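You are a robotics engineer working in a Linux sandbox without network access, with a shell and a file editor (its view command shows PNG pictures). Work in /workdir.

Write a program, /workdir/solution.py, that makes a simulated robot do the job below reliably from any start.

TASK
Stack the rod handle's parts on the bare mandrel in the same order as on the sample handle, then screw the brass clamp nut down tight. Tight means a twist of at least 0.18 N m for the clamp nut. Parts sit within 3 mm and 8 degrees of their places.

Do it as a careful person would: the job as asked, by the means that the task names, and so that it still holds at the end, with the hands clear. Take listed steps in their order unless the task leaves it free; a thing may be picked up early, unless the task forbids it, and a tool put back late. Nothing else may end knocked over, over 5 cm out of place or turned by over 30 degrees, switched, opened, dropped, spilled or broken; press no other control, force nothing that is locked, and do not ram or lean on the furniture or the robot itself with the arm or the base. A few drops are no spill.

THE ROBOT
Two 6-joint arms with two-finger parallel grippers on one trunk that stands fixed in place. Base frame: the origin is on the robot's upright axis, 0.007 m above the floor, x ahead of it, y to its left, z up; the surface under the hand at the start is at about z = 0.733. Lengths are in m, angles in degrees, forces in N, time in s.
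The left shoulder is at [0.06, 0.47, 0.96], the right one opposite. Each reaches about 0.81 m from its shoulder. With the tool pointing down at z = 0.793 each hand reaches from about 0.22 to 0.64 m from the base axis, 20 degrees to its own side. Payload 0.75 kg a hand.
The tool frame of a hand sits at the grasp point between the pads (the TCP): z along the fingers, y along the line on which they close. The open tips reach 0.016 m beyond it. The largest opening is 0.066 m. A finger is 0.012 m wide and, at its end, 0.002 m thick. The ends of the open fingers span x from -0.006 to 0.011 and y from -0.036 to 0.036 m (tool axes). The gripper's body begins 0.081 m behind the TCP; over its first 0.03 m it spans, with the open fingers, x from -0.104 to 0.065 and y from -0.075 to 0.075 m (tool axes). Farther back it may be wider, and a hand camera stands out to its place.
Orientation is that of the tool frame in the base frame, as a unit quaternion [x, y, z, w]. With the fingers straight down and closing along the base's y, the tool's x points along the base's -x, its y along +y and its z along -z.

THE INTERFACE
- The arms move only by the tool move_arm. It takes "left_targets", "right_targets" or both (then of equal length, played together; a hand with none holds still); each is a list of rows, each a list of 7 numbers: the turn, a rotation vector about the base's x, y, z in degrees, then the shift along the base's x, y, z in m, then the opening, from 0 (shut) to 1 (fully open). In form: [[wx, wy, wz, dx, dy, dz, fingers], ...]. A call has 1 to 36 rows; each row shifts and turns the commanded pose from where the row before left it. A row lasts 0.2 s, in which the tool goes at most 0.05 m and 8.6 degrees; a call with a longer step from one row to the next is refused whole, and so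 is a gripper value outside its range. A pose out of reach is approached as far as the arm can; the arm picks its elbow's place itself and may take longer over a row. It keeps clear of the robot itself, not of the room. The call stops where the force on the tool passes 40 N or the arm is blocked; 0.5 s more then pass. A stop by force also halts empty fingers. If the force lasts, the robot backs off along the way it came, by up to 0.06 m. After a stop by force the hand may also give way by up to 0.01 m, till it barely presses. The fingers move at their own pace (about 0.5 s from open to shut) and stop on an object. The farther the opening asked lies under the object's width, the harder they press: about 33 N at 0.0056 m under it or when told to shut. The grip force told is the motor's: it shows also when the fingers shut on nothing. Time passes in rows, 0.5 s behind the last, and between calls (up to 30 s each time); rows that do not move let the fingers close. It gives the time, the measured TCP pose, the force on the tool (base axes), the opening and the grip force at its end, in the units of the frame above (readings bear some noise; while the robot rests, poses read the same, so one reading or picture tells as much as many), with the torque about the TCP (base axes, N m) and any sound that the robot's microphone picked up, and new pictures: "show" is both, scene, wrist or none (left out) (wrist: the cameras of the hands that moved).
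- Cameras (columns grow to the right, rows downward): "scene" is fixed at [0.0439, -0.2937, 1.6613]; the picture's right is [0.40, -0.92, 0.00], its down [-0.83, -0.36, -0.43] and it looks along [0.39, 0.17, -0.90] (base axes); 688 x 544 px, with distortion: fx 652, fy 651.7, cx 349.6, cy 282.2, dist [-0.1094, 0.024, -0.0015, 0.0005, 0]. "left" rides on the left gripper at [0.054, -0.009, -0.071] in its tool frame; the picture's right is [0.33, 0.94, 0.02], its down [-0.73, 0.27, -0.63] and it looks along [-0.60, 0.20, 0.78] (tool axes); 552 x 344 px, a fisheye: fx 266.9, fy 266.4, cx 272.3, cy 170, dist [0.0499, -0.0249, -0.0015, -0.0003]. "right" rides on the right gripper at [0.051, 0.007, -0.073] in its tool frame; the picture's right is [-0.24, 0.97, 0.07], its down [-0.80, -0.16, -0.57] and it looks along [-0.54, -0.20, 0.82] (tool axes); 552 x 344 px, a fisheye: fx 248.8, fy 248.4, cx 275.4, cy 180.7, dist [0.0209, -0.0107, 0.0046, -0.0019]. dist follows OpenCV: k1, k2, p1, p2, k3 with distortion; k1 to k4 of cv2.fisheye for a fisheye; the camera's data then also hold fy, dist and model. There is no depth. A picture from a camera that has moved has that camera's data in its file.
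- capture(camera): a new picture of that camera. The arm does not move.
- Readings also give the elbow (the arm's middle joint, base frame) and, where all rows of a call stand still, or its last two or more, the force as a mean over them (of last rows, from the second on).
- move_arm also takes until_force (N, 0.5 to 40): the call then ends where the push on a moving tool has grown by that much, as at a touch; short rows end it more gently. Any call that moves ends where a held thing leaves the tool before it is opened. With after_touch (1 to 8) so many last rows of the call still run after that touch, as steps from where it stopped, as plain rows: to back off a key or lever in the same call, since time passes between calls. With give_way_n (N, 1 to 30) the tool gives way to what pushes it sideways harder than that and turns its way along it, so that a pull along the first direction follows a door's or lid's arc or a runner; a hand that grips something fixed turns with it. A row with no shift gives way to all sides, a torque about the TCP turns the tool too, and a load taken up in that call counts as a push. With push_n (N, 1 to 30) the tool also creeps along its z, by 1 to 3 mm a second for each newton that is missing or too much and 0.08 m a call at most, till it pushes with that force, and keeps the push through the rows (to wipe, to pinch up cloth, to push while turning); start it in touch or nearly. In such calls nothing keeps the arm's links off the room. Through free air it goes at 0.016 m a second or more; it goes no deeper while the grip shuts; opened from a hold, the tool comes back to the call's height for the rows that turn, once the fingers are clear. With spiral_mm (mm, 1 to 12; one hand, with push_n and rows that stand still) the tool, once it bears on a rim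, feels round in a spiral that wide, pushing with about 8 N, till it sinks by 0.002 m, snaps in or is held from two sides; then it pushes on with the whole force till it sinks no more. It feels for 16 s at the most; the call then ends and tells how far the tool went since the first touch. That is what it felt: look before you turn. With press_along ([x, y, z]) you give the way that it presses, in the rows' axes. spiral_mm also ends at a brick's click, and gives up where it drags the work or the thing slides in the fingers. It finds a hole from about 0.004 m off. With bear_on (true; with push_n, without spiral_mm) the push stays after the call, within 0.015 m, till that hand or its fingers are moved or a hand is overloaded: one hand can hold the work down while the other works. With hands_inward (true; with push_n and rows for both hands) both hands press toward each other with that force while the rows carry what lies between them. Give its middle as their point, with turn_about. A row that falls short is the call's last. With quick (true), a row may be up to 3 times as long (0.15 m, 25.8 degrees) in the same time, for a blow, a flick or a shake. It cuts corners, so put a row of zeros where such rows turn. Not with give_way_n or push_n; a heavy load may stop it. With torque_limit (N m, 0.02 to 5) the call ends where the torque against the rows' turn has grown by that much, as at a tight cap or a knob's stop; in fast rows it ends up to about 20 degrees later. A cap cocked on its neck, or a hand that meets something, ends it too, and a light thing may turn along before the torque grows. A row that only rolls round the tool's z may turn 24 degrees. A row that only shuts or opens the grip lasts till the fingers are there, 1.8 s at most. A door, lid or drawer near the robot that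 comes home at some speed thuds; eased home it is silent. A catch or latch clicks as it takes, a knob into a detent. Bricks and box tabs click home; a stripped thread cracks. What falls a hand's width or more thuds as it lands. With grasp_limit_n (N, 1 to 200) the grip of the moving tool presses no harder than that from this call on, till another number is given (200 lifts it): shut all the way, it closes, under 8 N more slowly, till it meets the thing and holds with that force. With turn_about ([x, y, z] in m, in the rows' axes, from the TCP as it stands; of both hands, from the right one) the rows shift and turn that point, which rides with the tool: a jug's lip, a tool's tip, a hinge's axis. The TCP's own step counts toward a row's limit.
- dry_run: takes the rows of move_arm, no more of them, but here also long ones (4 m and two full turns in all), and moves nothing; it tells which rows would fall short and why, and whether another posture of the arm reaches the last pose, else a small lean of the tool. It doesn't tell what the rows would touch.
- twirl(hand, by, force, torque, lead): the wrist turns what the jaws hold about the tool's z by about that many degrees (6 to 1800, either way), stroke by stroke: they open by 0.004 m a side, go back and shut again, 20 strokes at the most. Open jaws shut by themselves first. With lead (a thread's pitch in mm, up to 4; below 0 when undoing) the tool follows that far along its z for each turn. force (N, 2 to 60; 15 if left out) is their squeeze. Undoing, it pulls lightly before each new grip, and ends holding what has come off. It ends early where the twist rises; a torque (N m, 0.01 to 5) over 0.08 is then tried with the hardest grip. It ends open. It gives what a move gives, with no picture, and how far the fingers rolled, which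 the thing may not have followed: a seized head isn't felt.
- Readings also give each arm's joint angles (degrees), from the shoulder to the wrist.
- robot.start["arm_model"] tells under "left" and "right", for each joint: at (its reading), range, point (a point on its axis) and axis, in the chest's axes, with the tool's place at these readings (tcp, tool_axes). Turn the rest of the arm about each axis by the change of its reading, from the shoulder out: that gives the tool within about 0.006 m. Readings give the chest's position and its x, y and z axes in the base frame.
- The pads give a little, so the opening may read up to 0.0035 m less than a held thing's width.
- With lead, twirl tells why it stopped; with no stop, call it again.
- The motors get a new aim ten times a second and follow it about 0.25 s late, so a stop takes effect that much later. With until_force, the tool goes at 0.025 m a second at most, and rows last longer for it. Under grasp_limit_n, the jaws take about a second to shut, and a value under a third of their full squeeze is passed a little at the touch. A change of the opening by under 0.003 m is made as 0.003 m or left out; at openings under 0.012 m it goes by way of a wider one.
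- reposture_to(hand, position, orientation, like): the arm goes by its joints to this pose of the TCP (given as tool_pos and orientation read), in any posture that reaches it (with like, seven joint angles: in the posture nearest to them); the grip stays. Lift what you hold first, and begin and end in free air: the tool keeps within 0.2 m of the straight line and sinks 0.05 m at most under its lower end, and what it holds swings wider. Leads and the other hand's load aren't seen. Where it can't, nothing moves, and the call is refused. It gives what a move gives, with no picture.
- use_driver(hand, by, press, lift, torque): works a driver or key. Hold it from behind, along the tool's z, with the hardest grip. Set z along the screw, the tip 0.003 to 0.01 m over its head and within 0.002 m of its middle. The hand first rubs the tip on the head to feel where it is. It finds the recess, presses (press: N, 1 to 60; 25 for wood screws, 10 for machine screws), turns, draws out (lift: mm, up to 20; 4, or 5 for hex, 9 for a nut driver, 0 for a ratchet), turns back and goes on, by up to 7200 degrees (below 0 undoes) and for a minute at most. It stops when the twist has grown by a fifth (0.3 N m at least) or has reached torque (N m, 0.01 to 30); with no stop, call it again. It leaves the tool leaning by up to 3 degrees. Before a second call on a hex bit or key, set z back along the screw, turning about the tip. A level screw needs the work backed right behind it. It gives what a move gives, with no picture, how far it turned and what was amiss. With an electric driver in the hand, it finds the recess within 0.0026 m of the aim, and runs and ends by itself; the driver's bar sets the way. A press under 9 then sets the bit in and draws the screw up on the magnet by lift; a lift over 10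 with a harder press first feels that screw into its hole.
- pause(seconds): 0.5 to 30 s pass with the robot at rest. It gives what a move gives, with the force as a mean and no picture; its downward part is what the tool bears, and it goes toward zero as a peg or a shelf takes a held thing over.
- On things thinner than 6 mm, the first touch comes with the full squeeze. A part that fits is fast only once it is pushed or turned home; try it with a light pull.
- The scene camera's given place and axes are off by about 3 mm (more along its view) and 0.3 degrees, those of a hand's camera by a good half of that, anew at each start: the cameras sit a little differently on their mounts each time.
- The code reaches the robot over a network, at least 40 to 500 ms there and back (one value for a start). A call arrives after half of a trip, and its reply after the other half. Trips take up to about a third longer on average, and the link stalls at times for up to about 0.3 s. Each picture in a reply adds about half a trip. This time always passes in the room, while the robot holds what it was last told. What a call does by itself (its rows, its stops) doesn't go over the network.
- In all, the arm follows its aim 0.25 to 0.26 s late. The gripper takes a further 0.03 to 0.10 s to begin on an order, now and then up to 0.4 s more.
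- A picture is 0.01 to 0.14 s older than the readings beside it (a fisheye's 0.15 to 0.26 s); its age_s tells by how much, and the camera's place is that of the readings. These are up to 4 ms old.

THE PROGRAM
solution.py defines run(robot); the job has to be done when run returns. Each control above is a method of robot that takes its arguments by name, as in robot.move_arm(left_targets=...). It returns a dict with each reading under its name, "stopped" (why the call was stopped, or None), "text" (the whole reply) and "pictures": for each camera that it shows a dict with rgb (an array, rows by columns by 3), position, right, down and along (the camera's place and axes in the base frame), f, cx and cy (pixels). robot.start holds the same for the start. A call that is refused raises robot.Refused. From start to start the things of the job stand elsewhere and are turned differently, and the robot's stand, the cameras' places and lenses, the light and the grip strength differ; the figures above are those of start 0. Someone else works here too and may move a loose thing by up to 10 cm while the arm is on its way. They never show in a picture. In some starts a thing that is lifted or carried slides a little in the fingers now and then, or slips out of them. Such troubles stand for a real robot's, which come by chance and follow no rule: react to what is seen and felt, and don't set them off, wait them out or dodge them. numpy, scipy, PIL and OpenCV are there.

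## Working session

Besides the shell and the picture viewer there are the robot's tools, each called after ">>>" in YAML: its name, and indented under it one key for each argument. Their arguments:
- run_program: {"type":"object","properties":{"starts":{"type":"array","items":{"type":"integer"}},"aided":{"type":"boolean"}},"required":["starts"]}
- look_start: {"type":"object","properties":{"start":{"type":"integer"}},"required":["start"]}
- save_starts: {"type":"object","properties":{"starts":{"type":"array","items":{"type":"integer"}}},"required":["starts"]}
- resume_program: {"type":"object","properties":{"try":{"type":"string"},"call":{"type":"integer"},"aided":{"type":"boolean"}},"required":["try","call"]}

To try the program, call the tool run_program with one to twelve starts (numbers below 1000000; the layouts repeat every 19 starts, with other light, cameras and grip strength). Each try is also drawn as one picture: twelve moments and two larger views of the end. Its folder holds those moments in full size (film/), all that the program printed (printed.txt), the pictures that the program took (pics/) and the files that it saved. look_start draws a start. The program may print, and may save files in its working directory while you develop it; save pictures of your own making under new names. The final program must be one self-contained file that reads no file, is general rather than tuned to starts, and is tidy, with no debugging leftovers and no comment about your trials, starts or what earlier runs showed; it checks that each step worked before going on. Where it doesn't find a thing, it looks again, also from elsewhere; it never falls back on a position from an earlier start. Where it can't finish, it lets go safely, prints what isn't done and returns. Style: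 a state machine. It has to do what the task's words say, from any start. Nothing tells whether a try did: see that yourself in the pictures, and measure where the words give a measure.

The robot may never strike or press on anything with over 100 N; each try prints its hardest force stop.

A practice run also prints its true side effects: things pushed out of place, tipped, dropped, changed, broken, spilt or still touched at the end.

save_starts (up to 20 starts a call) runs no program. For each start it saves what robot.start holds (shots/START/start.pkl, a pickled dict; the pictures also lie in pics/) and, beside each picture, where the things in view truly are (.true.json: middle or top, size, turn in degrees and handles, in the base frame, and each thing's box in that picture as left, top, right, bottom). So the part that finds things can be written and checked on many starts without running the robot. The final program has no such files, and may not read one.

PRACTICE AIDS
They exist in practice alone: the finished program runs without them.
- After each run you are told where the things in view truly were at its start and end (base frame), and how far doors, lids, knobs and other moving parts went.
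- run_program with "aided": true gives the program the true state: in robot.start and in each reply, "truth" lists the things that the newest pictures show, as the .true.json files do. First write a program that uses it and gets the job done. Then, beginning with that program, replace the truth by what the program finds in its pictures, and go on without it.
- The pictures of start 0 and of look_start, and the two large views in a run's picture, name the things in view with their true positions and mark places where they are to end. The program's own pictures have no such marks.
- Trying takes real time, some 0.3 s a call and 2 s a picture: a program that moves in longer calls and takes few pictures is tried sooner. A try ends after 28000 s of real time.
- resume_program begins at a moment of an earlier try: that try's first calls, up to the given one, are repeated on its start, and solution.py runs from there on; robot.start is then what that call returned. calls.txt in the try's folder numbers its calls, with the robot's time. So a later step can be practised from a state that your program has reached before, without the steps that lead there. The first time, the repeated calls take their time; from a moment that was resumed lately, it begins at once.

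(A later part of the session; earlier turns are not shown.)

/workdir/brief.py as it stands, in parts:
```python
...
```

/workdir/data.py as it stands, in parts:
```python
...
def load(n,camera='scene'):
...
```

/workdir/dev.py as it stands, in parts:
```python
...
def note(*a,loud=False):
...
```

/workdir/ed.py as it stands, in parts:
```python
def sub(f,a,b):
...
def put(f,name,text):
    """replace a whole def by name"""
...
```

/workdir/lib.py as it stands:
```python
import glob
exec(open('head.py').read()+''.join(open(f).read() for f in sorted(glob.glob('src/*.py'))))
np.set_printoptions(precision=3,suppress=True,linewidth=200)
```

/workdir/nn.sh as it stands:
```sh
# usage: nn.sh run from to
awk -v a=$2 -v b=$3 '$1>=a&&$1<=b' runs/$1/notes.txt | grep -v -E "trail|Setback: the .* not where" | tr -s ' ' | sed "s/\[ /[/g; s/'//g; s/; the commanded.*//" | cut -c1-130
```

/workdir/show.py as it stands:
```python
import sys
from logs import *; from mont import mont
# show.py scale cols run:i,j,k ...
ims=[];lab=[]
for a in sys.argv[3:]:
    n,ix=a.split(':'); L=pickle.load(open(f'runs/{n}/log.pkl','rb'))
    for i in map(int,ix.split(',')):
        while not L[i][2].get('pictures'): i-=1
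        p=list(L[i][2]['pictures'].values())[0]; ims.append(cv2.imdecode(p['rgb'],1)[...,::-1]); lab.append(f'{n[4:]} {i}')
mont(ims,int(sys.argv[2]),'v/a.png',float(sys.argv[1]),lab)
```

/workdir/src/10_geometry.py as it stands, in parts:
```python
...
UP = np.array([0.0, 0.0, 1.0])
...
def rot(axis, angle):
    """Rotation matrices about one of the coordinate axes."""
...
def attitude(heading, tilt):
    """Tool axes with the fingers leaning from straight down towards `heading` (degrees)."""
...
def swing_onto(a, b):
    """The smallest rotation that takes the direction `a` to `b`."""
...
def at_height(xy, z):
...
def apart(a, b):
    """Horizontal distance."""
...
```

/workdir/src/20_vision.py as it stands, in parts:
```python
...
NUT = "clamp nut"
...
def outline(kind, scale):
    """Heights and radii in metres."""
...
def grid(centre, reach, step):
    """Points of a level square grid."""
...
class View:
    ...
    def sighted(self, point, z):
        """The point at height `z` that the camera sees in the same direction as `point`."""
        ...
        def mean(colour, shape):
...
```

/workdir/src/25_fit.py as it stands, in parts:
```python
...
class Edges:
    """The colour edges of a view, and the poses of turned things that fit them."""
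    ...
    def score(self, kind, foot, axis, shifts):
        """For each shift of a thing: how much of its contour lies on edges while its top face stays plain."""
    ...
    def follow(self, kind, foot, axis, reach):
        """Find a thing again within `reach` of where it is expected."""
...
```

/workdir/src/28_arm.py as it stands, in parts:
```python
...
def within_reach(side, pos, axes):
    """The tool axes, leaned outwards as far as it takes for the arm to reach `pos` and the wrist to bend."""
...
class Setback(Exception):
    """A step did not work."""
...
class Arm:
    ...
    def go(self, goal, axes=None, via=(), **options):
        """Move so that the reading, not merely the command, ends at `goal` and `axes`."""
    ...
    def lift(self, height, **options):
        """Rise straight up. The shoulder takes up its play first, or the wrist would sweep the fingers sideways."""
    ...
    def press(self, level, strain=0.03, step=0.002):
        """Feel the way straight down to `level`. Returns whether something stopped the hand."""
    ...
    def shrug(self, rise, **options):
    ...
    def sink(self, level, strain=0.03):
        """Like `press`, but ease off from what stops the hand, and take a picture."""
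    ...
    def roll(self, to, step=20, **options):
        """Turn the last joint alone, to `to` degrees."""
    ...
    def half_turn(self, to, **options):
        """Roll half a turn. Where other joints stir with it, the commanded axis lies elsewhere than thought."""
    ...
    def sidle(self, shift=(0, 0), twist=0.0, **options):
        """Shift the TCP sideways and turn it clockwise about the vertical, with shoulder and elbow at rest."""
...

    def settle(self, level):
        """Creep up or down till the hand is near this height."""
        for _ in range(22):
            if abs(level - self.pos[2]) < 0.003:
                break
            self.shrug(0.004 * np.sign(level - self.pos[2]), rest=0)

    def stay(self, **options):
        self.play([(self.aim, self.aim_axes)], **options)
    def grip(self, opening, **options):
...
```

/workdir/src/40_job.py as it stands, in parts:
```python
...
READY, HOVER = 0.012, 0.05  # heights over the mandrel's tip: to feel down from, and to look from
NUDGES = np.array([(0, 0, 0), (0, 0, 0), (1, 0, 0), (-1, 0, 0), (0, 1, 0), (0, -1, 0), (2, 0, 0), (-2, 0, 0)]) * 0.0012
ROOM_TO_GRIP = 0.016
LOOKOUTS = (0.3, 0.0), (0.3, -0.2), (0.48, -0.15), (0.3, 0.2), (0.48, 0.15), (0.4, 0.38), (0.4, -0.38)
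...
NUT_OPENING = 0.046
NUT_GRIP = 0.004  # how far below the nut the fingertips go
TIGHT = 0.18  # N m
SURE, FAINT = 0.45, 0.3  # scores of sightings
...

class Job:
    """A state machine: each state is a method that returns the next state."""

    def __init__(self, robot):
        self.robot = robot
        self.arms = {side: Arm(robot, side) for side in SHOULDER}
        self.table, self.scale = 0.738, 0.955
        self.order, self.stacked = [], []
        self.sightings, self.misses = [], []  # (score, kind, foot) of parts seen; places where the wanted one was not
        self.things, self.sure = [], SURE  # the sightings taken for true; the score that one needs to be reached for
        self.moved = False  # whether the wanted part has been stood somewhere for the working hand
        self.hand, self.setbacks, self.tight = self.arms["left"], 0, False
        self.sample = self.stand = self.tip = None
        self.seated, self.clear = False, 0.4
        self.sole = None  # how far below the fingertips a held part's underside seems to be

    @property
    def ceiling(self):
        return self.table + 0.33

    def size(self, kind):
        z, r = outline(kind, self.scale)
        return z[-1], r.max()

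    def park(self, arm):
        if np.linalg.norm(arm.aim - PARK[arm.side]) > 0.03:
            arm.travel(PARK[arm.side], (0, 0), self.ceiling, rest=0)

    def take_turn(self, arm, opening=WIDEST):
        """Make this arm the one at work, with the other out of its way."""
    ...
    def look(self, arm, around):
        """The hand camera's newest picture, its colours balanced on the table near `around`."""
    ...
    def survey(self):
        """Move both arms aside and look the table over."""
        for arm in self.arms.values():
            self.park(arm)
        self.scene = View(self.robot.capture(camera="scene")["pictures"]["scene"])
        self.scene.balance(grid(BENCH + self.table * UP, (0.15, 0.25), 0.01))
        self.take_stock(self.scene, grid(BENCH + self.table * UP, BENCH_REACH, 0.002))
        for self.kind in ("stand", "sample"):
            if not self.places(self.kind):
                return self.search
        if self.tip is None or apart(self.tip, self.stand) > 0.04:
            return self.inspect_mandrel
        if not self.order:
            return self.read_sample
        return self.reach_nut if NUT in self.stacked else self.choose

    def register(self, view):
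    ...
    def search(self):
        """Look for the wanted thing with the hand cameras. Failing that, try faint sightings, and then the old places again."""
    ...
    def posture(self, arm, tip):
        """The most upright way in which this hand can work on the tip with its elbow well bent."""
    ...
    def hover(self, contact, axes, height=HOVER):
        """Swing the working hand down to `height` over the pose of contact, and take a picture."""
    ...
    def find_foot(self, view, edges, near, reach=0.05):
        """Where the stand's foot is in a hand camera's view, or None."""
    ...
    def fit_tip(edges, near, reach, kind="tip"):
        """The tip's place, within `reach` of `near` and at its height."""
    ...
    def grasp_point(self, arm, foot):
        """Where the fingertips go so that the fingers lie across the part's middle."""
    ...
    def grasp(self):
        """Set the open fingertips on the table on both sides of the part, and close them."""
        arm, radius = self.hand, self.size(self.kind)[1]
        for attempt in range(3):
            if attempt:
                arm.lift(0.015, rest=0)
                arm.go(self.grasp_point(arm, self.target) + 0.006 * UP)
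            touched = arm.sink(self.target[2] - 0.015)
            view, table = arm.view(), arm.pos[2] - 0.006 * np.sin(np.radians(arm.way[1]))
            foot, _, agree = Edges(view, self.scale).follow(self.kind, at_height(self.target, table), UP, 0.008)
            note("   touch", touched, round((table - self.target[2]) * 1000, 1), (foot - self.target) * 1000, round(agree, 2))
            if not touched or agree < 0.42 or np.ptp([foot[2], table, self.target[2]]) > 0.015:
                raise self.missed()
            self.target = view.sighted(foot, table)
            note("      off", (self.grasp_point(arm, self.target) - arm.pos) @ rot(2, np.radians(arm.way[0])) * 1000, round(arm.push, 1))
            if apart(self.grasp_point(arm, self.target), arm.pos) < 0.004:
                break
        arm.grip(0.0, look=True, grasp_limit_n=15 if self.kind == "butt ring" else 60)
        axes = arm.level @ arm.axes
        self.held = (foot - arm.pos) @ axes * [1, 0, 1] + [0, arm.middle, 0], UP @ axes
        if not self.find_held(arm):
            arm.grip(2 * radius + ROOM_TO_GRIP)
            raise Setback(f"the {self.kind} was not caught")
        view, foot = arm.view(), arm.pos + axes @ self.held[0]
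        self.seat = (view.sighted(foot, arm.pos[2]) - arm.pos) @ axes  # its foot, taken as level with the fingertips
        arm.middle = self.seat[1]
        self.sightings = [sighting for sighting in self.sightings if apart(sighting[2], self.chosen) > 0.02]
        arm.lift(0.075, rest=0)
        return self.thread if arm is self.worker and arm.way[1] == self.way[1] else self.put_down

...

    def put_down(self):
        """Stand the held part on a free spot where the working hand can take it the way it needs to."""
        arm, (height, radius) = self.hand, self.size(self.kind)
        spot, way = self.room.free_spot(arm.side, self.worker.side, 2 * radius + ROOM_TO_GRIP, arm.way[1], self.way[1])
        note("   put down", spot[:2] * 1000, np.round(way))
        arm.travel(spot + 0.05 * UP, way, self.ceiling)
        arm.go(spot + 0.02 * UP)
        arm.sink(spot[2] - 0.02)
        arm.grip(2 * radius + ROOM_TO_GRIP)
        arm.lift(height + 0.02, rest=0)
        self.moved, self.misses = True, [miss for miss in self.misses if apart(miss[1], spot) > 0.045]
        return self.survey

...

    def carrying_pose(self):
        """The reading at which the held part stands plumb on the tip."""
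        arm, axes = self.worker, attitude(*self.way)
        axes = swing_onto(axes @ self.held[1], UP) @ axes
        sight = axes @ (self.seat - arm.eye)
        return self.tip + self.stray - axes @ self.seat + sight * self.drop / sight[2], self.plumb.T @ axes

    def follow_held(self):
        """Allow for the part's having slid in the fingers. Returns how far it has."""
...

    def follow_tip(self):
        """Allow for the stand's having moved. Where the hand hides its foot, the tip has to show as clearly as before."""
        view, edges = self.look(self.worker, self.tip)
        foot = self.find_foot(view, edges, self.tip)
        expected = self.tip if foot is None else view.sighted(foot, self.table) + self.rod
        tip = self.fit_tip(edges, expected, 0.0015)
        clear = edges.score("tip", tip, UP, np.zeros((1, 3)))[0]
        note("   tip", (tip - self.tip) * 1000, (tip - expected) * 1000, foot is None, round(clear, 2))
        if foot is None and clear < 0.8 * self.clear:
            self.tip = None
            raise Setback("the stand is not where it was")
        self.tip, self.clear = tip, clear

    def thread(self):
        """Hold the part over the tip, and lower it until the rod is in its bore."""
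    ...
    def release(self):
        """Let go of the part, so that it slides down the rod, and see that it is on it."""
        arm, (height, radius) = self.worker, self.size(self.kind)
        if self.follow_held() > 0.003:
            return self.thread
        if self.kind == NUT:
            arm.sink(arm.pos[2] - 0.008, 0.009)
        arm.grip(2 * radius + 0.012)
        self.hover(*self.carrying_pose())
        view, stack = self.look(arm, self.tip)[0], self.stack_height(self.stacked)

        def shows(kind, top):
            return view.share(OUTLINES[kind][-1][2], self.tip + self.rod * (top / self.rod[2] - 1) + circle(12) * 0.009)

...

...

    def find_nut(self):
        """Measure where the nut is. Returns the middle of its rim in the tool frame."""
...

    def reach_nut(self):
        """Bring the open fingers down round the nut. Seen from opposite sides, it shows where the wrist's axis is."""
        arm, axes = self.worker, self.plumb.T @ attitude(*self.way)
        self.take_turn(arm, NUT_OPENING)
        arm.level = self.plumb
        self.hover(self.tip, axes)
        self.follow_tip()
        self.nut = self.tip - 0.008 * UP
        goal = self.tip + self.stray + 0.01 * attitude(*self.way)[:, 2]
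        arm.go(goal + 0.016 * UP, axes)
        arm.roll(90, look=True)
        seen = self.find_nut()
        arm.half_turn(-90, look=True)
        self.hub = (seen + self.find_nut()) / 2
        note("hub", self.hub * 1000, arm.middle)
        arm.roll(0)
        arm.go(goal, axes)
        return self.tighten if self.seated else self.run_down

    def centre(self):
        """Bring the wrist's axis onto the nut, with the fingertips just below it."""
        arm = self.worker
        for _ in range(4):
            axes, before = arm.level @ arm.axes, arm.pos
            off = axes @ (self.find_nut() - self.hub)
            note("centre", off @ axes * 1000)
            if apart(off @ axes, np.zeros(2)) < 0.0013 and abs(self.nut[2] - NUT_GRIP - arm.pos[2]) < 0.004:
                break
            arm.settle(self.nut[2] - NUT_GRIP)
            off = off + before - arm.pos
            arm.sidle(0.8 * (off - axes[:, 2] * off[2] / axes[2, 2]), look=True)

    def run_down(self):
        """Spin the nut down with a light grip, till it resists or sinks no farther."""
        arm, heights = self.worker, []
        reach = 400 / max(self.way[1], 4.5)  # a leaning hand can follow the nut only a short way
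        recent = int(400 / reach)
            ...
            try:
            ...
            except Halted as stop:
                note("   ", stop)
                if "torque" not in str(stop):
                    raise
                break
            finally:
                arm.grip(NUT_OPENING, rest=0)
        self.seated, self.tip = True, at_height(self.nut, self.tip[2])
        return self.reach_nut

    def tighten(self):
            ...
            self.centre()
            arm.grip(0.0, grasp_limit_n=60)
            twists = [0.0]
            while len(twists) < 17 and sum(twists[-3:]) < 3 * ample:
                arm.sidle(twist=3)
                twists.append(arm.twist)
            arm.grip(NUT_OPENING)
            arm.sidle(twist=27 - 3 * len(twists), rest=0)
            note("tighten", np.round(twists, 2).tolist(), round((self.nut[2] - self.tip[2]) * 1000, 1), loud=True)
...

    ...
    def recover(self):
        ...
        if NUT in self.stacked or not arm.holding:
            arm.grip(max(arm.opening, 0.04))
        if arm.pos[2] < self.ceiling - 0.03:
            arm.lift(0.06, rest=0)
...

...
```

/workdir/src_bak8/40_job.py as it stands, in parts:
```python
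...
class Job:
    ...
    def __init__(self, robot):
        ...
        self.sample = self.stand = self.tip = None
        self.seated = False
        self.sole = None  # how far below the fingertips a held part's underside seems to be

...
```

```bash
cd /workdir && rm -rf src_bak9 && cp -r src src_bak9 && python - <<'E'
from ed import *
sub('job','''NUDGES = np.array([(0, 0, 0), (0, 0, 0), (1, 0, 0), (-1, 0, 0), (0, 1, 0), (0, -1, 0), (2, 0, 0), (-2, 0, 0)]) * 0.0012
''','')
sub('job','''NUT_GRIP = 0.004  # how far below the nut the fingertips go
''','')
sub('job','''class Job:
''','''class Allowance:
    """Learns from hits and misses how far to aim off the tip."""

    def __init__(self):
        self.offsets = grid(np.zeros(3), 0.004, 0.00025)
        self.belief = self.bell([0.0005, 0], 0.0011)

    def bell(self, middle, spread):
        return np.exp(-0.5 * (apart(self.offsets, middle) / spread) ** 2)

    def best(self):
        return self.offsets.reshape(-1, 3)[cv2.GaussianBlur(self.belief, (0, 0), 3).argmax()]

    def learn(self, offset, hit):
        chance = 0.9 * self.bell(offset, 0.001)
        self.belief = cv2.GaussianBlur(self.belief * chance, (0, 0), 3) if hit else self.belief * (1 - chance)


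class Job:
''')
sub('job','''        self.seated, self.clear = False, 0.4
        self.sole = None  # how far below the fingertips a held part's underside seems to be
''','''        self.seated = False
''')
sub('job','''        self.sole = None
        note("rehearse"''','''        self.allowance, self.soles = Allowance(), []  # how far below the fingertips held parts were felt to end
        note("rehearse"''')
sub('job','''        if self.tip is None or apart(self.tip, self.stand) > 0.04:
            return self.inspect_mandrel
        if not self.order:
            return self.read_sample
        return self.reach_nut if NUT in self.stacked else self.choose
''','''        if NUT in self.stacked:
            return self.reach_nut
        if self.tip is None or apart(self.tip, self.stand) > 0.04:
            return self.inspect_mandrel
        return self.choose if self.order else self.read_sample
''')
put('job','carrying_pose','''
    def carrying_pose(self):
        """The reading at which the held part stands plumb on the tip."""
        arm, axes = self.worker, attitude(*self.way)
        axes = swing_onto(axes @ self.held[1], UP) @ axes
        sight = axes @ (self.seat - arm.eye)
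        return self.tip + self.stray - axes @ self.seat + sight * self.sole / sight[2], self.plumb.T @ axes
''')
sub('job','''    def carrying_pose(self):''','''    @property
    def sole(self):
        return np.median(self.soles[-7:] or 0.0)

    def carrying_pose(self):''')
put('job','follow_tip','''
    def follow_tip(self):
        """Allow for the stand's having moved. Unless its foot bears the old place out, the tip has to show clearly."""
        view, edges = self.look(self.worker, self.tip)
        foot = self.find_foot(view, edges, self.tip)
        guesses = [self.tip] + ([] if foot is None else [view.sighted(foot, self.table) + self.rod])
        tips = np.array([self.fit_tip(edges, guess, 0.0015) for guess in guesses])
        clear = edges.score("tip", self.tip, UP, tips - self.tip) + 0.1 * (apart(tips, self.tip) < 0.002)
        note("   tip", (tips[clear.argmax()] - self.tip) * 1000, (tips[-1] - tips[0]) * 1000, foot is None, round(clear.max(), 2))
        if clear.max() < 0.35 and (foot is None or apart(*tips) > 0.003):
            self.tip = None
            raise Setback("the stand is not where it was")
        self.tip = tips[clear.argmax()]
''')
put('job','thread','''
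    def feel_for_tip(self, offset, depth):
        """Lower the held part at this offset from the tip. Returns whether it was stopped short of `depth`, and where."""
        arm, ahead = self.worker, rot(2, np.radians(self.way[0]))
        self.hover(*self.carrying_pose())
        self.follow_held()
        if (attitude(*self.way) @ self.held[1])[2] < np.cos(np.radians(9)) or self.off_centre() > 0.0065:
            raise Setback(f"the {self.kind} sits askew in the fingers")
        self.follow_tip()
        contact, axes = self.carrying_pose()
        goal = contact + ahead @ offset
        arm.go(goal + READY * UP, within_reach(arm.side, goal + READY * UP, axes))
        for _ in range(6):
            if self.soles and arm.pos[2] > goal[2] + 0.004 and arm.push < 6.5:
                arm.go(at_height(goal + 0.2 * (arm.pos - goal), arm.pos[2] - 0.003), rest=1)
        stopped = arm.press(goal[2] - depth, 0.009)
        reached = (arm.pos - contact) @ ahead
        arm.shrug(0.007 * stopped, look=True)
        note("  ", "STOPPED" if stopped else "IN", reached * 1000, "drop", round(self.sole * 1000, 1))
        return stopped, reached

    def thread(self):
        """Get the rod into the held part's bore. The first part is set on the tip off its bore, to feel the height."""
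        self.worker.level = self.plumb
        for _ in range(10):
            if self.soles:
                stopped, reached = self.feel_for_tip(self.allowance.best(), 0.012 if self.kind == NUT else min(0.006 + self.size(self.kind)[0] / 4, 0.014))
                self.allowance.learn(reached, reached[2] < -0.0035)
                if reached[2] < -0.0045 and stopped == (self.kind == NUT):
                    return self.release
            else:
                stopped, reached = self.feel_for_tip([0, 0.005, 0], 0.014)
            if stopped and (reached[2] > -0.0035 or not self.soles):
                self.soles.append(self.sole + reached[2])
        self.tip = None
        raise Setback(f"the {self.kind} does not go on")
''')
sub('job','''        if self.kind == NUT:
            arm.sink(arm.pos[2] - 0.008, 0.009)
''','')
# grasp
sub('job','''        for attempt in range(3):
            if attempt:
                arm.lift(0.015, rest=0)
                arm.go(self.grasp_point(arm, self.target) + 0.006 * UP)
''','''        for attempt in range(5):
            if attempt:
                goal = 0.65 * self.grasp_point(arm, self.target) + 0.35 * arm.pos
                arm.lift(0.015, rest=0)
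                arm.go(goal + 0.006 * UP)
''')
sub('job','''            note("      off", (self.grasp_point(arm, self.target) - arm.pos) @ rot(2, np.radians(arm.way[0])) * 1000, round(arm.push, 1))
            if apart(self.grasp_point(arm, self.target), arm.pos) < 0.004:
''','''            off = (self.grasp_point(arm, self.target) - arm.pos) @ rot(2, np.radians(arm.way[0]))
            note("      off", off * 1000, round(arm.push, 1))
            if abs(off[0]) < 0.0025 and abs(off[1]) < 0.004:
''')
sub('job','''    def put_down(self):''','''    def off_centre(self):
        """How far the held part's axis lies from the middle of the pads."""
        return abs((self.seat + self.held[1] * min(self.size(self.kind)[0] / 2, 0.02))[0])

    def put_down(self):''')
E
cat nl5.py; grep -h "hub\|centre" runs/034_start9/notes.txt | head -12;  grep -h "held" runs/034_start9/notes.txt | tail -3
```

```text
import sys,pickle,numpy as np,re
from logs import *
w=lambda d:(d+270)%360-270
for run in sys.argv[1:]:
  L=pickle.load(open(f'runs/{run}/log.pkl','rb')); N_=open(f'runs/{run}/notes.txt').read(); a=int(re.search(r'(\d+) hub',N_)[1]); out=[]; prev=start=None
  Z={int(m[1]):float(m[2].split()[2]) for m in re.finditer(r'(\d+) +nut \[.*?\] \[(.*?)\]',N_)}
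  for i in range(a,len(L)):
    n,k,o=L[i]
    if n!='move_arm': continue
    side='left' if 'left_targets' in k else 'right'
    T={t['name']:t for t in truth(o)}; N,M=T.get('clamp nut'),T.get('mandrel stand')
    if not(N and M): continue
    shut=k[side+'_targets'][-1][6]==0
    if shut and start is None: start=prev; z=Z[max(j for j in Z if j<i)]
    if not shut and start is not None:
        d=np.linalg.norm(np.subtract(N['centre'],prev[0]['centre']))*1000
        out.append(f"{i}:z{z:.0f} w{prev[2]*1000:.1f} {-w(N['yaw']-start[0]['yaw']):.0f}/{-w(M['yaw']-start[1]['yaw']):.0f}"+(f" T{M['tilt']}d{d:.0f}" if M['tilt'] else '')); start=None
    prev=N,M,o[side+'_grip_width']
  print(run,N['size'] if N else '',' | '.join(out[:16]))
877 hub [-0.1 -1.2  2.6] -0.0008744184839435063
880 centre [ -0.7  -1.  -11.9]
882 centre [ -0.3  -1.1 -15.6]
886 centre [ -0.8   0.2 -15.5]
890 centre [ -0.1   0.9 -15.2]
894 centre [ -0.7   0.4 -14.8]
898 centre [ -0.6   1.5 -13.9]
899 centre [ -0.8  -0.7 -14.3]
903 centre [  0.4  -1.3 -14.6]
904 centre [ -0.7  -1.1 -14. ]
908 centre [ -0.3   0.8 -13.1]
912 centre [ -1.2   0.8 -13.2]
845    held [-0.9 -0.8  2.5] [-3.   3.5] 0.88 0.0274
856    held [-1.6 -0.9  2.2] [-2.8  3.4] 0.9 0.0274
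865    held [-0.9 -1.   2.4] [1.  0.1] 0.86 0.0274
```

```bash
cd /workdir && for s in 3 6 9 12 15 17; do grep -h "held" runs/034_start$s/notes.txt | tail -1 | cut -c1-32; python nl5.py 034_start$s; done; grep -h tighten runs/034_*/notes.txt | cut -c1-150
```

```text
707    held [-2.3 -0.7  5.4] [0.
034_start3 [0.027, 0.027, 0.014] 735:z7 w23.4 166/1 | 740:z6 w23.6 176/6 | 744:z5 w23.8 176/1 | 748:z4 w23.8 166/-0 | 752:z4 w23.8 175/1 | 756:z3 w23.9 176/-0 | 760:z3 w23.8 167/1 | 764:z2 w24.3 177/7 | 769:z2 w24.5 174/2 | 774:z2 w24.7 173/14 T1d10 | 782:z4 w24.5 177/177 T5d12 | 813:z5 w23.0 48/-0 | 833:z7 w23.2 15/-0 | 865:z3 w23.6 47/-0 | 883:z3 w23.8 171/1 | 888:z4 w23.9 175/-0
803    held [-0.6 -0.9  0.1] [-0
034_start6 [0.029, 0.029, 0.015] 827:z5 w27.5 174/-0 | 831:z4 w27.8 178/-0 | 835:z4 w26.2 171/-0 | 839:z6 w26.2 172/-0 | 843:z5 w27.8 177/-0 | 847:z3 w27.8 178/-0 | 851:z5 w28.2 173/-0 | 855:z4 w27.8 167/-0 | 859:z2 w27.8 178/-0 | 863:z1 w27.8 176/-0 | 870:z4 w25.6 163/-0 | 877:z7 w25.9 176/-0 | 884:z6 w25.3 160/1 | 890:z7 w25.6 110/-0 | 898:z5 w26.9 7/4 | 944:z1 w27.2 40/21
865    held [-0.9 -1.   2.4] [1.
034_start9 [0.029, 0.029, 0.015] 885:z3 w26.1 178/-0 | 889:z3 w26.4 177/-0 | 893:z3 w26.7 174/-0 | 897:z2 w28.1 174/1 | 902:z2 w28.1 173/-0 | 907:z2 w28.1 179/-0 | 911:z1 w28.1 178/-0 | 919:z5 w25.7 173/1 | 924:z6 w25.4 168/-0 | 928:z7 w25.4 177/-0 | 932:z6 w25.4 55/1 | 957:z5 w25.4 21/1
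990 Setback: stopped in row 14 (
034_start12 [0.028, 0.028, 0.014] 953:z5 w27.1 175/-0 | 957:z4 w27.3 174/1 | 961:z2 w27.1 175/-0 | 970:z4 w25.0 167/-0 | 975:z5 w24.4 158/-0 | 979:z5 w24.1 140/-0 | 985:z5 w24.9 168/-0 | 990:z2 w25.5 96/1 | 1012:z7 w25.3 176/2 | 1022:z6 w27.0 167/-0 | 1026:z4 w27.1 177/3 | 1030:z3 w27.4 23/2 | 1061:z6 w26.6 25/4
500    held [ 1.4 -0.2  2.9] [-0
034_start15 [0.028, 0.028, 0.014] 522:z4 w25.5 173/30 T1d10 | 535:z7 w24.6 156/-0 | 545:z5 w24.9 175/34 T2d10 | 578:z4 w24.6 173/-0 | 582:z7 w24.4 176/-0 | 586:z8 w24.1 171/-0 | 590:z7 w24.4 174/1 | 595:z6 w24.9 174/-0 | 599:z5 w24.9 172/-0 | 603:z5 w24.6 169/1 | 608:z4 w24.9 176/-0 | 612:z4 w24.9 171/1 | 616:z4 w24.9 174/-0 | 621:z4 w24.9 178/1 | 625:z4 w25.2 176/-0 | 629:z6 w24.4 34/-0
461    held [ 0.4 -2.6  3.3] [0.
034_start17 [0.027, 0.027, 0.014] 479:z7 w24.0 98/-0 | 484:z5 w23.4 92/-0 | 488:z6 w24.1 89/-0 | 495:z7 w24.1 91/-0 | 502:z4 w24.4 89/4 T1d11 | 509:z5 w24.5 92/7 T2d11 | 554:z-8 w23.3 83/9 | 569:z4 w22.4 61/4
1062 tighten [0.0, 0.07, 0.09, 0.12, 0.17, 0.2, 0.25, 0.23, 0.26, 0.34] -15.9
665 tighten [0.0, 0.14, 0.14, 0.16, 0.18, 0.2, 0.21, 0.15, 0.19, 0.24, 0.26, 0.23, 0.17, 0.23, 0.25, 0.24, 0.17] -22.9
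688 tighten [0.0, 0.1, 0.26, 0.09, 0.06, 0.08, 0.09, 0.06, 0.11, 0.09, 0.05, 0.11, 0.09, 0.1, 0.11, 0.08, 0.14] -23.1
714 tighten [0.0, 0.01, 0.03, 0.08, 0.02, 0.06, 0.02, 0.07, 0.07, 0.14, 0.16, -0.01, 0.01, 0.07, 0.17, -0.01, 0.16] -22.6
735 tighten [0.0, 0.01, 0.02, 0.05, 0.23, 0.04, 0.17, 0.04, 0.17, -0.0, 0.26, 0.03, 0.01, 0.14, 0.04, 0.05, 0.07] -23.0
814 tighten [0.0, 0.04, 0.04, 0.06, 0.0, 0.06, 0.05, 0.04, 0.04, 0.04, 0.05, 0.03, 0.04, 0.04, 0.09, 0.02, 0.07] -14.4
866 tighten [0.0, 0.07, 0.05, 0.04, 0.02, 0.09, 0.05, 0.06, 0.06, 0.03, 0.03, 0.01, 0.05, 0.03, 0.02, 0.02, 0.05] -14.8
934 tighten [0.0, 0.19, 0.17, 0.08, 0.12, 0.14, 0.11, 0.12, 0.1, 0.12, 0.15, 0.05, 0.14, 0.1, 0.12, 0.13, 0.13] -15.9
943 tighten [0.0, 0.23, 0.27, 0.25, 0.29] -15.9
945 tighten [0.0, 0.14, 0.14, 0.18, 0.18, 0.14, 0.23, 0.21, 0.26, 0.27, 0.04, 0.17, 0.2, 0.19, 0.14, 0.2, 0.28] -17.8
968 tighten [0.0, 0.02, -0.0, 0.23, 0.12, 0.26, 0.22, 0.17, 0.13, 0.12, 0.03, 0.2, 0.06, 0.17, 0.29, 0.07, 0.16] -17.8
995 tighten [0.0, 0.27, 0.26, 0.24, 0.22, 0.21, 0.16, 0.09, 0.06, 0.06, 0.18, 0.22, 0.23, 0.18, 0.16, 0.21, 0.12] -17.9
1023 tighten [0.0, 0.09, 0.0, 0.15, 0.15, 0.09, 0.16, 0.25, 0.12, 0.06, 0.15, 0.24, 0.28, 0.12, 0.2, 0.23, 0.23] -18.2
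1111 tighten [0.0, 0.15, 0.14, 0.16, 0.18, 0.24, 0.21, 0.25, 0.17, 0.11, 0.21, 0.24, 0.3, 0.32] -10.2
958 tighten [0.0, 0.12, 0.11, 0.16, 0.16, 0.2, 0.22, 0.3, 0.26, 0.34] -15.4
```

```bash
cd /workdir && for s in 3 4 6 8 9 12 15 17; do echo -n "$s: "; grep -h "  held" runs/034_start$s/notes.txt | sed 's/.*held \[ *[^ ]* *[^ ]* *\([^]]*\)\].* \([0-9.]*\)$/\1/' | tr '\n' ' ' | tr -s ' ' | tail -c 150;  grep -h "  held" runs/034_start$s/notes.txt | tail -1 | awk '{print " w",$NF}'; done; python nl5.py 034_start4 034_start8; python show.py 1 3 034_start3:697,707,771,773 034_start15:500,519
```

```text
3: .8 1.9 2.2 2.1 2.2 2.2 2.8 3.5 3.2 0.5 4.1 4.5 4.7 5. 3.9 -2.9 4. 3.8 3.8 5.4 5.4 5.3 -1. 2.3 2.3 2.3 -1.9 3.4 3.5 3.5 4.3 8. 5.3 3.9 -1.3 4.4 5. 5.4  w 0.0253
4: 0.8 -0.9 -2.2 -2.7 -2.6 -0.7 -1.2 -2. -1. -0.9 -1.4 -0.9 -3.5 -2.9 -3.4 1.1 -1.6 -1.3 -1.4 -1.1 -3.3 -1.3 -2.6 -2.8 -3. -2.4 -2.3 -3.6 -1.9 -1.8 -1.6  w 0.0258
6: 5 0.4 -0.5 0.9 0.9 0. 0.1 0.1 -3. -1.3 -1.6 -1.6 0.7 0.9 1.1 -1.6 -2. -2. -1.5 3. -1.2 0.2 -0.8 -0.8 -0.2 -1. -0.9 0.8 -0.9 -0.8 -1.5 1.5 0.1 0.2 0.1  w 0.0272
8:  -1.6 -1.5 -1.5 -1.8 -1.6 -1.3 -3.1 -3.5 -3.4 -1.9 -2.5 -2.5 -2.4 -2.8 -2. -2.4 -0.3 -0.3 -0.2 -0.2 -0.2 -0.3 -0.4 -2.6 -2.3 -2.3 -2.9 -1.6 -1.6 -1.4  w 0.0257
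9: 6 3.6 3.6 -4.2 1.1 1.4 1.1 -3.4 2.6 3.3 2.9 0.8 0.2 0.3 -3.2 2.2 1.9 2.1 -3. 1.3 1.6 1.5 1.5 1.9 1.9 1.5 1.9 1.6 4.5 1.6 1.7 0.1 -3.7 2.3 2.5 2.2 2.4  w 0.0274
12: -2.2 -1.9 -2.3 -2.7 -2.2 -0.9 -3.9 -3.9 -3.7 2.5 -2.8 -2.4 -2. -2.7 -3.1 -3.1 -3.3 -3.5 -3.8 -0.6 -3.6 -3.3 -3.5 4.5 -2.7 -3.1 -3.6 1. -2.7 -2.9 -3.1  w 0.0264
15: 3. 2.9 2.5 0.4 -0.5 -0.8 -0.3 1.2 1.7 1.2 2.3 2.5 2.2 0.5 0.6 0.6 0.8 2.8 2.6 2.4 5.4 0.3 0.2 0.4 1.9 1.5 2.1 1.9 1.5 2.1 1.2 0.9 1.5 0.4 2.5 2.4 2.9  w 0.026
17:  3. 4.4 3. 4. 4.2 0.6 1.1 0.8 3.1 3.2 2.6 4.3 3.7 4.2 1.6 1.7 1.7 6.7 4.4 3.3 4.1 1.4 1.8 0.8 0.9 1. 3.1 3.4 3.3 2.8 2.8 4. 2.9 2.3 2. 1.9 3.1 3. 3.3  w 0.0255
034_start4 [0.027, 0.027, 0.014] 798:z6 w25.0 177/34 T2d11 | 803:z7 w25.0 175/108 T1d11 | 820:z8 w24.4 180/180 T4d10 | 828:z6 w24.6 180/180 T4d11 | 836:z6 w24.6 180/180 T4d10
034_start8 [0.027, 0.027, 0.014] 971:z6 w24.6 176/10 T1d10 | 983:z0 w26.1 174/3 | 988:z3 w26.5 176/14 | 994:z2 w26.9 165/1 | 1004:z1 w26.5 178/1 | 1008:z3 w26.9 171/-0 | 1014:z6 w26.5 165/3 | 1020:z3 w26.5 165/-0 | 1024:z4 w26.5 175/1 | 1029:z4 w26.9 177/4 | 1034:z2 w26.9 160/-0 | 1038:z3 w26.5 172/2 | 1044:z6 w25.7 169/14 | 1051:z6 w25.0 170/85 T2d12 | 1076:z4 w26.1 172/-0 | 1080:z6 w26.1 57/-0
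```

View /workdir/v/a.png

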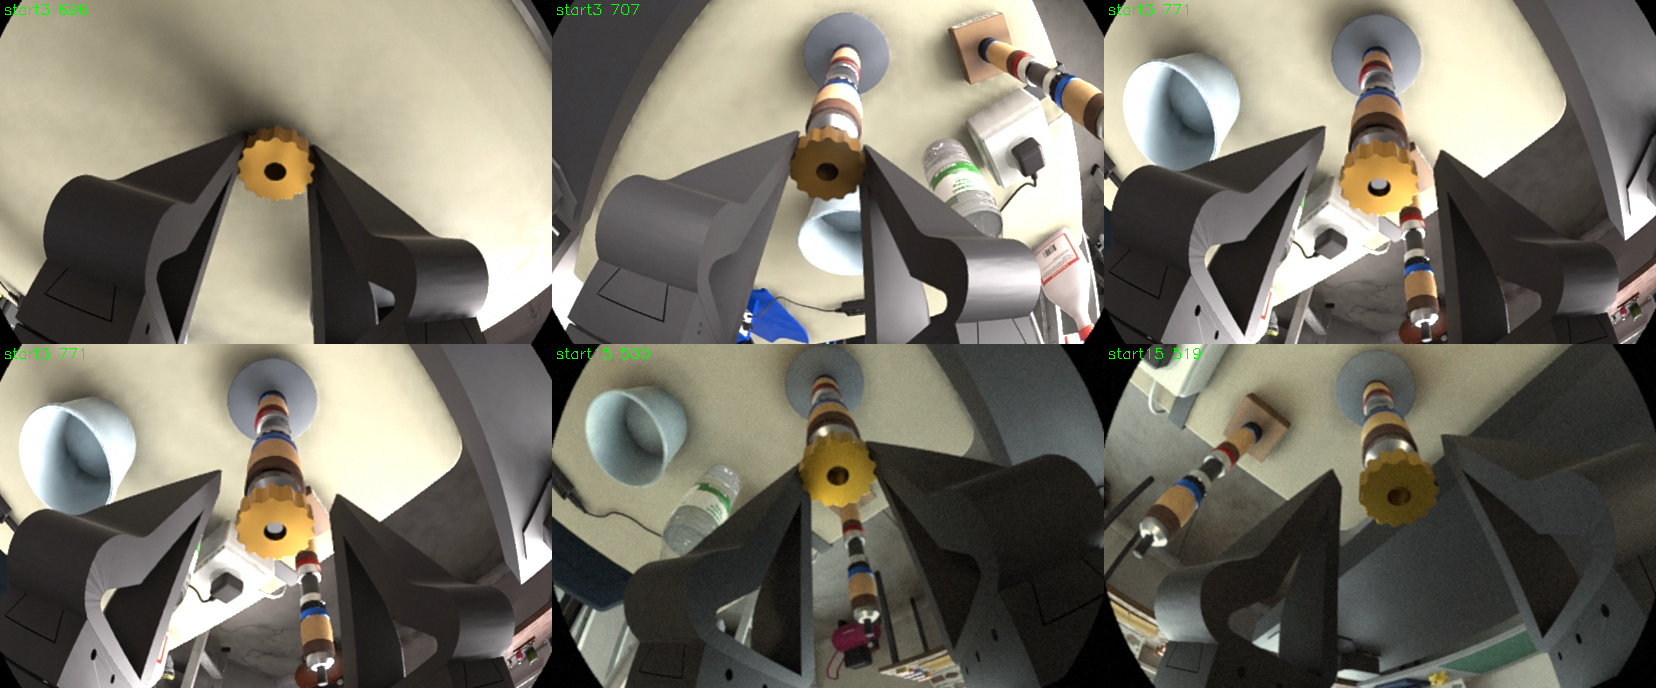

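```bash
cd /workdir && python - <<'E'
from ed import *
put('job','find_nut','''
    def find_nut(self, *guesses):
        """Measure where the nut's foot is. Returns the middle of its rim in the tool frame."""
        arm = self.worker
        edges = Edges(arm.view(), self.scale)
        foot, _, agree = max((edges.follow(NUT, guess, UP, 0.012) for guess in (self.nut, *guesses)), key=itemgetter(2))
        note("   nut", (foot - self.tip) * 1000, (foot - arm.pos) * 1000, round(agree, 2))
        if agree < 0.4 or abs(foot[2] - self.nut[2]) > 0.015:
            raise Setback("the nut is not in sight")
        self.nut, self.tip = foot, at_height(foot, self.tip[2])
        return (foot + outline(NUT, self.scale)[0].mean() * UP - arm.pos) @ arm.level @ arm.axes
''')
put('job','reach_nut','''
    def reach_nut(self):
        """Bring the open fingers down round the nut. Seen from opposite sides, it shows where the wrist's axis is."""
        arm = self.worker
        self.take_turn(arm, NUT_OPENING)
        if apart(self.tip, self.stand) > 0.04:
            self.tip = at_height(self.stand, self.tip[2])
        arm.level = self.plumb
        self.way, self.nut = self.posture(arm, self.tip), self.tip - 0.01 * UP
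        axes = self.plumb.T @ attitude(*self.way)
        self.hover(self.tip, axes)
        seen = self.look(arm, self.tip)[0].search(NUT, grid(self.nut, 0.05, 0.002), self.scale, 0.3)
        self.find_nut(*(foot for _, foot in seen[:1]))
        goal = self.tip + self.stray + 0.006 * UP
        arm.go(goal, within_reach(arm.side, goal, axes))
        arm.roll(90, look=True)
        seen = self.find_nut()
        arm.half_turn(-90, look=True)
        carried = self.held[0] + outline(NUT, self.scale)[0].mean() * self.held[1]
        self.hub = at_height((seen + self.find_nut()) / 2, carried[2] + 0.001)  # any deeper, the pads would hook under the rim
        note("hub", self.hub * 1000, arm.middle)
        arm.roll(0, look=True)
        off = arm.level @ arm.axes @ (self.find_nut() - self.hub)
        arm.go(arm.pos + off + 0.002 * UP)
        return self.tighten if self.seated else self.run_down
''')
put('job','centre','''
    def centre(self):
        """Bring the wrist's axis onto the nut, and the pads level with its rim."""
        arm = self.worker
        for _ in range(5):
            axes, before = arm.level @ arm.axes, arm.pos
            off = self.find_nut() - self.hub
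            note("centre", off * 1000, round(arm.push, 1))
            if np.hypot(*off[:2]) < 0.0013 and abs(off[2]) < 0.002:
                break
            if abs(off[1]) > 0.0085:
                raise Setback("a finger has caught on the nut")
            off = axes @ off
            arm.settle(before[2] + off[2])
            off = off + before - arm.pos
            arm.sidle(0.8 * (off - axes[:, 2] * off[2] / axes[2, 2]), look=True)
''')
sub('job','''                note("   ", stop)
                if "torque" not in str(stop):
                    raise
                break
            finally:
                arm.grip(NUT_OPENING, rest=0)
        self.seated, self.tip = True, at_height(self.nut, self.tip[2])
''','''                note("   ", stop)
                if "torque" not in str(stop):
                    raise
                break
            finally:
                arm.let_go(NUT_OPENING)
        self.seated = True
''')
sub('job','''            arm.grip(NUT_OPENING)
            arm.sidle(twist=27''','''            arm.let_go(NUT_OPENING)
            arm.sidle(twist=27''')
sub('job','''            arm.grip(max(arm.opening, 0.04))
''','''            arm.let_go(max(arm.opening, 0.04))
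''')
put('arm','settle','''
    def settle(self, level):
        """Creep up or down till the hand is near this height."""
        for _ in range(22):
            if abs(level - self.pos[2]) < 0.0016:
                break
            self.shrug(0.003 * np.sign(level - self.pos[2]), rest=0)
''')
open('src/28_arm.py','a').write('''
    def let_go(self, opening):
        """Open the fingers once they no longer pull upwards."""
        for _ in range(10):
            if self.holding and self.push < -2.5:
                note("   unload", self.push)
                self.shrug(-0.003, rest=0)
        self.grip(opening, rest=0)
''')
E
tail -16 src/28_arm.py; grep -h "left the tool\|Setback: stopped" runs/034_start12/notes.txt; python - <<'E'
import pickle
L=pickle.load(open('/workdir/runs/034_start12/log.pkl','rb'))
for i in range(986,991): print(i,L[i][2]['stopped'],L[i][2]['left_grip_width'],L[i][2]['left_finger_force'],L[i][2]['left_force'])
E
```

```text
            self.shrug(0.003 * np.sign(level - self.pos[2]), rest=0)

    def stay(self, **options):
        self.play([(self.aim, self.aim_axes)], **options)

    def grip(self, opening, **options):
        self.opening = float(opening)
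        self.stay(**options)

    def let_go(self, opening):
        """Open the fingers once they no longer pull upwards."""
        for _ in range(10):
            if self.holding and self.push < -2.5:
                note("   unload", self.push)
                self.shrug(-0.003, rest=0)
        self.grip(opening, rest=0)
989     stopped in row 14 (left hand): the held thing left the tool; the commanded pose is now the measured one
990 Setback: stopped in row 14 (left hand): the held thing left the tool; the commanded pose is now the
986 None 0.0459 0.1 [-1.0, 0.7, 0.4]
987 None 0.0459 0.1 [0.7, -1.0, 1.2]
988 None 0.0273 6.2 [-1.5, 0.8, 0.3]
989 stopped in row 14 (left hand): the held thing left the tool; the commanded pose is now the measured one 0.0255 8.6 [0.6, -2.8, -1.1]
990 None 0.0465 0.1 [3.7, -5.1, 2.3]
```

```bash
cd /workdir && python - <<'E'
from ed import *
sub('job','''            if abs(off[1]) > 0.0085:
                raise Setback("a finger has caught on the nut")
''','''            if abs(off[1]) > 0.008:
                off[2] = 0.004  # the rim may hang on a pad, and comes off it when the hand sinks
''')
sub('job','''            arm.grip(0.0, grasp_limit_n=60)
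            twists''','''            arm.grip(0.0, grasp_limit_n=60)
            arm.bear_down(6.5)
            twists''')
put('arm','let_go','''
    def bear_down(self, push):
        """Creep down till the hand feels this push from below."""
        for _ in range(12):
            if self.push < push:
                note("   bear", self.push)
                self.shrug(-0.003, rest=0)

    def let_go(self, opening):
        """Open the fingers once they no longer pull upwards."""
        if self.holding:
            self.bear_down(-2.5)
        self.grip(opening, rest=0)
''')
E
python brief.py 034_start13 | cut -c1-150 | tail -32
```

```text
561 search 0.4 -0.38 []
561 Setback: the short cork is not in sight
564 short cork left [439.4 210.9] [-154. 30.] -0.013 0.006 kinds {'shor': 0.48} kinds {'long': 0.24, 'shor': 0.86}
570 Setback: the short cork is not where it was
575 search 0.48 0.15 []
576 search 0.3 0.2 []
577 search 0.4 0.38 []
579 search 0.3 0.0 []
580 search 0.48 -0.15 []
581 search 0.3 -0.2 []
582 search 0.4 -0.38 []
582 Setback: the short cork is not in sight
586 search 0.48 0.15 []
587 search 0.3 0.2 []
588 search 0.4 0.38 []
590 search 0.3 0.0 []
591 search 0.48 -0.15 []
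592 search 0.3 -0.2 []
593 search 0.4 -0.38 []
593 Setback: the short cork is not in sight
596 short cork left [439.4 210.8] [-154. 30.] -0.014 0.006 kinds {'long': 0.21, 'shor': 0.46} kinds {'long': 0.23, 'shor': 0.86} o[8.5 6.9 -3. ]
621 Setback: the short cork is not where it was
626 search 0.48 0.15 []
627 search 0.3 0.2 []
628 search 0.4 0.38 []
630 search 0.3 0.0 []
631 search 0.48 -0.15 []
632 search 0.3 -0.2 []
633 search 0.4 -0.38 []
633 Setback: the short cork is not in sight
635 Not done: still to be put on the mandrel: burl ring, short cork, windi
635 Not done: the nut is not tight.
```

```bash
cd /workdir && python brief.py 034_start13 | cut -c1-150 | grep -v search | tail -22 | head -12; sh nn.sh 034_start13 564 570;  sh nn.sh 034_start13 596 621; python show.py 0.9 3 034_start13:564,566,567,570,599,621; OMP_NUM_THREADS=1 cp v/a.png v/b.png;  python rm1.py 034_start13 564 0.439 0.211 | head -8
```

```text
344 red ring right [389. 11.2] [66. 10.] 0.018 0.031 kinds {'red ': 0.88} kinds {'red ': 0.91} o[1.1 -3. -1. ] PUT
377 red ring left [327.5 -27.2] [-132. 0.] 0.021 0.029 kinds {'red ': 0.79} kinds {'red ': 0.88} o[-0.1 2.3 0. ] IN[-0.5 -0.6 -8.7] top 0.07 0.84
405 reel seat left [260.4 -46.7] [31. 0.] 0.006 0.021 kinds {'butt': 0.42, 'reel': 0.71} kinds {'butt': 0.27, 'reel': 0.69} o[-1.6 -3.5 0. ] IN[0.1 -0
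437 blue ring right [403. -57.] [40. 10.] 0.017 0.065 kinds {'blue': 0.74} kinds {'blue': 0.87} o[1.3 -0.5 -1. ] PUT
472 blue ring left [271.9 -7.2] [-36. 0.] 0.017 0.031 kinds {'blue': 0.74} kinds {'blue': 0.85} o[0.1 -0.6 0. ] IN[-0. -0.4 -8. ] top 0.03 0.83
502 short cork left [439.3 210.9] [-154. 30.] -0.014 0.005 kinds {'shor': 0.47} kinds {'long': 0.24, 'shor': 0.87}
507 Setback: the short cork is not where it was
519 Setback: the short cork is not in sight
530 Setback: the short cork is not in sight
533 short cork left [439.4 210.8] [-154. 30.] -0.014 0.006 kinds {'long': 0.21, 'shor': 0.49} kinds {'long': 0.24, 'shor': 0.85}
538 Setback: the short cork is not where it was
550 Setback: the short cork is not in sight
564 short cork left [439.4 210.9] [-154. 30.] -0.013 0.006
565 part [6.5 3.4 -95.8] dz 0 [0.6 1.2] 0.98 0.48
565 kinds {shor: 0.48}
566 part [7. 0.7 -49.8] dz -3 [-0.4 -0.2] 0.95 0.88
566 kinds {long: 0.24, shor: 0.86}
570 touch True 14.7 [1. -8.8 14.7] 0.35
596 short cork left [439.4 210.8] [-154. 30.] -0.014 0.006
597 part [8.5 3.9 -93.7] dz 1 [0. 1.] 0.93 0.46
597 kinds {long: 0.21, shor: 0.46}
598 part [3.9 0.5 -53.7] dz -4 [-0.4 -0.1] 0.93 0.88
598 kinds {long: 0.23, shor: 0.86}
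601 touch True 14.9 [-1.8 -11.3 14.8] 0.42
601 off [8.5 6.9 -3. ] 7.2
621 touch True -10.2 [-1.8 0. -6.9] 0.33
left
 -30    .    -37/-6  -29/-6  -36/-2  -32/-0  -21/3   -17/11  -16/7   -42/3   -55/-6  -39/-25 -13/-33 -16/-33  -4/-25   9/-25   5/-33  -6/-33 -16/-33 -22/-33 -24/-33    .   
 -20 -51/-6  -33/-6  -26/-6  -32/-6  -34/-0  -21/5   -16/12  -10/7   -36/3   -61/-2  -32/-13  -3/-29  -5/-33  -3/-20   8/-33   2/-33  -9/-33 -18/-33 -22/-33 -35/-33 -33/-33
 -10 -39/-6  -40/-6  -38/-6  -30/-6  -31/-0  -30/8   -20/12  -17/7   -38/3   -58/-2  -34/-6   -4/-6   -1/-6    3/-6    5/-2   -3/-3  -13/-3  -22/-3  -29/-3  -34/-3  -27/-3 
   0 -26/-6  -15/-6  -14/-2  -14/-6  -26/3   -29/8   -30/12  -23/10  -27/3   -36/-2  -25/-6  -19/-6  -18/-6  -14/-6  -14/-2  -14/-6  -26/3   -29/8   -30/12  -23/10  -14/3  
  10 -42/-6  -25/-6   -7/-2    0/-2  -11/3   -22/8   -29/14  -34/10  -27/3   -22/-2  -31/-6  -39/-6  -39/-6  -40/-6  -38/-6  -30/-6  -31/-0  -30/8   -20/12  -17/7   -15/3  
  20 -25/-6  -18/-6   -8/-2    3/-8   -7/3   -16/8   -22/-4  -35/0   -33/7      .       .       .    -51/-6  -33/-6  -26/-6  -32/-6  -34/-0  -21/5   -15/12  -10/7   -18/3  
  30 -16/-12  -4/-6    6/-2    5/-17  -5/-5  -15/-1  -22/-16 -24/-5     .       .       .       .       .    -37/-6  -29/-6  -36/-2  -24/-0  -21/3   -17/11  -16/7   -42/3  
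```

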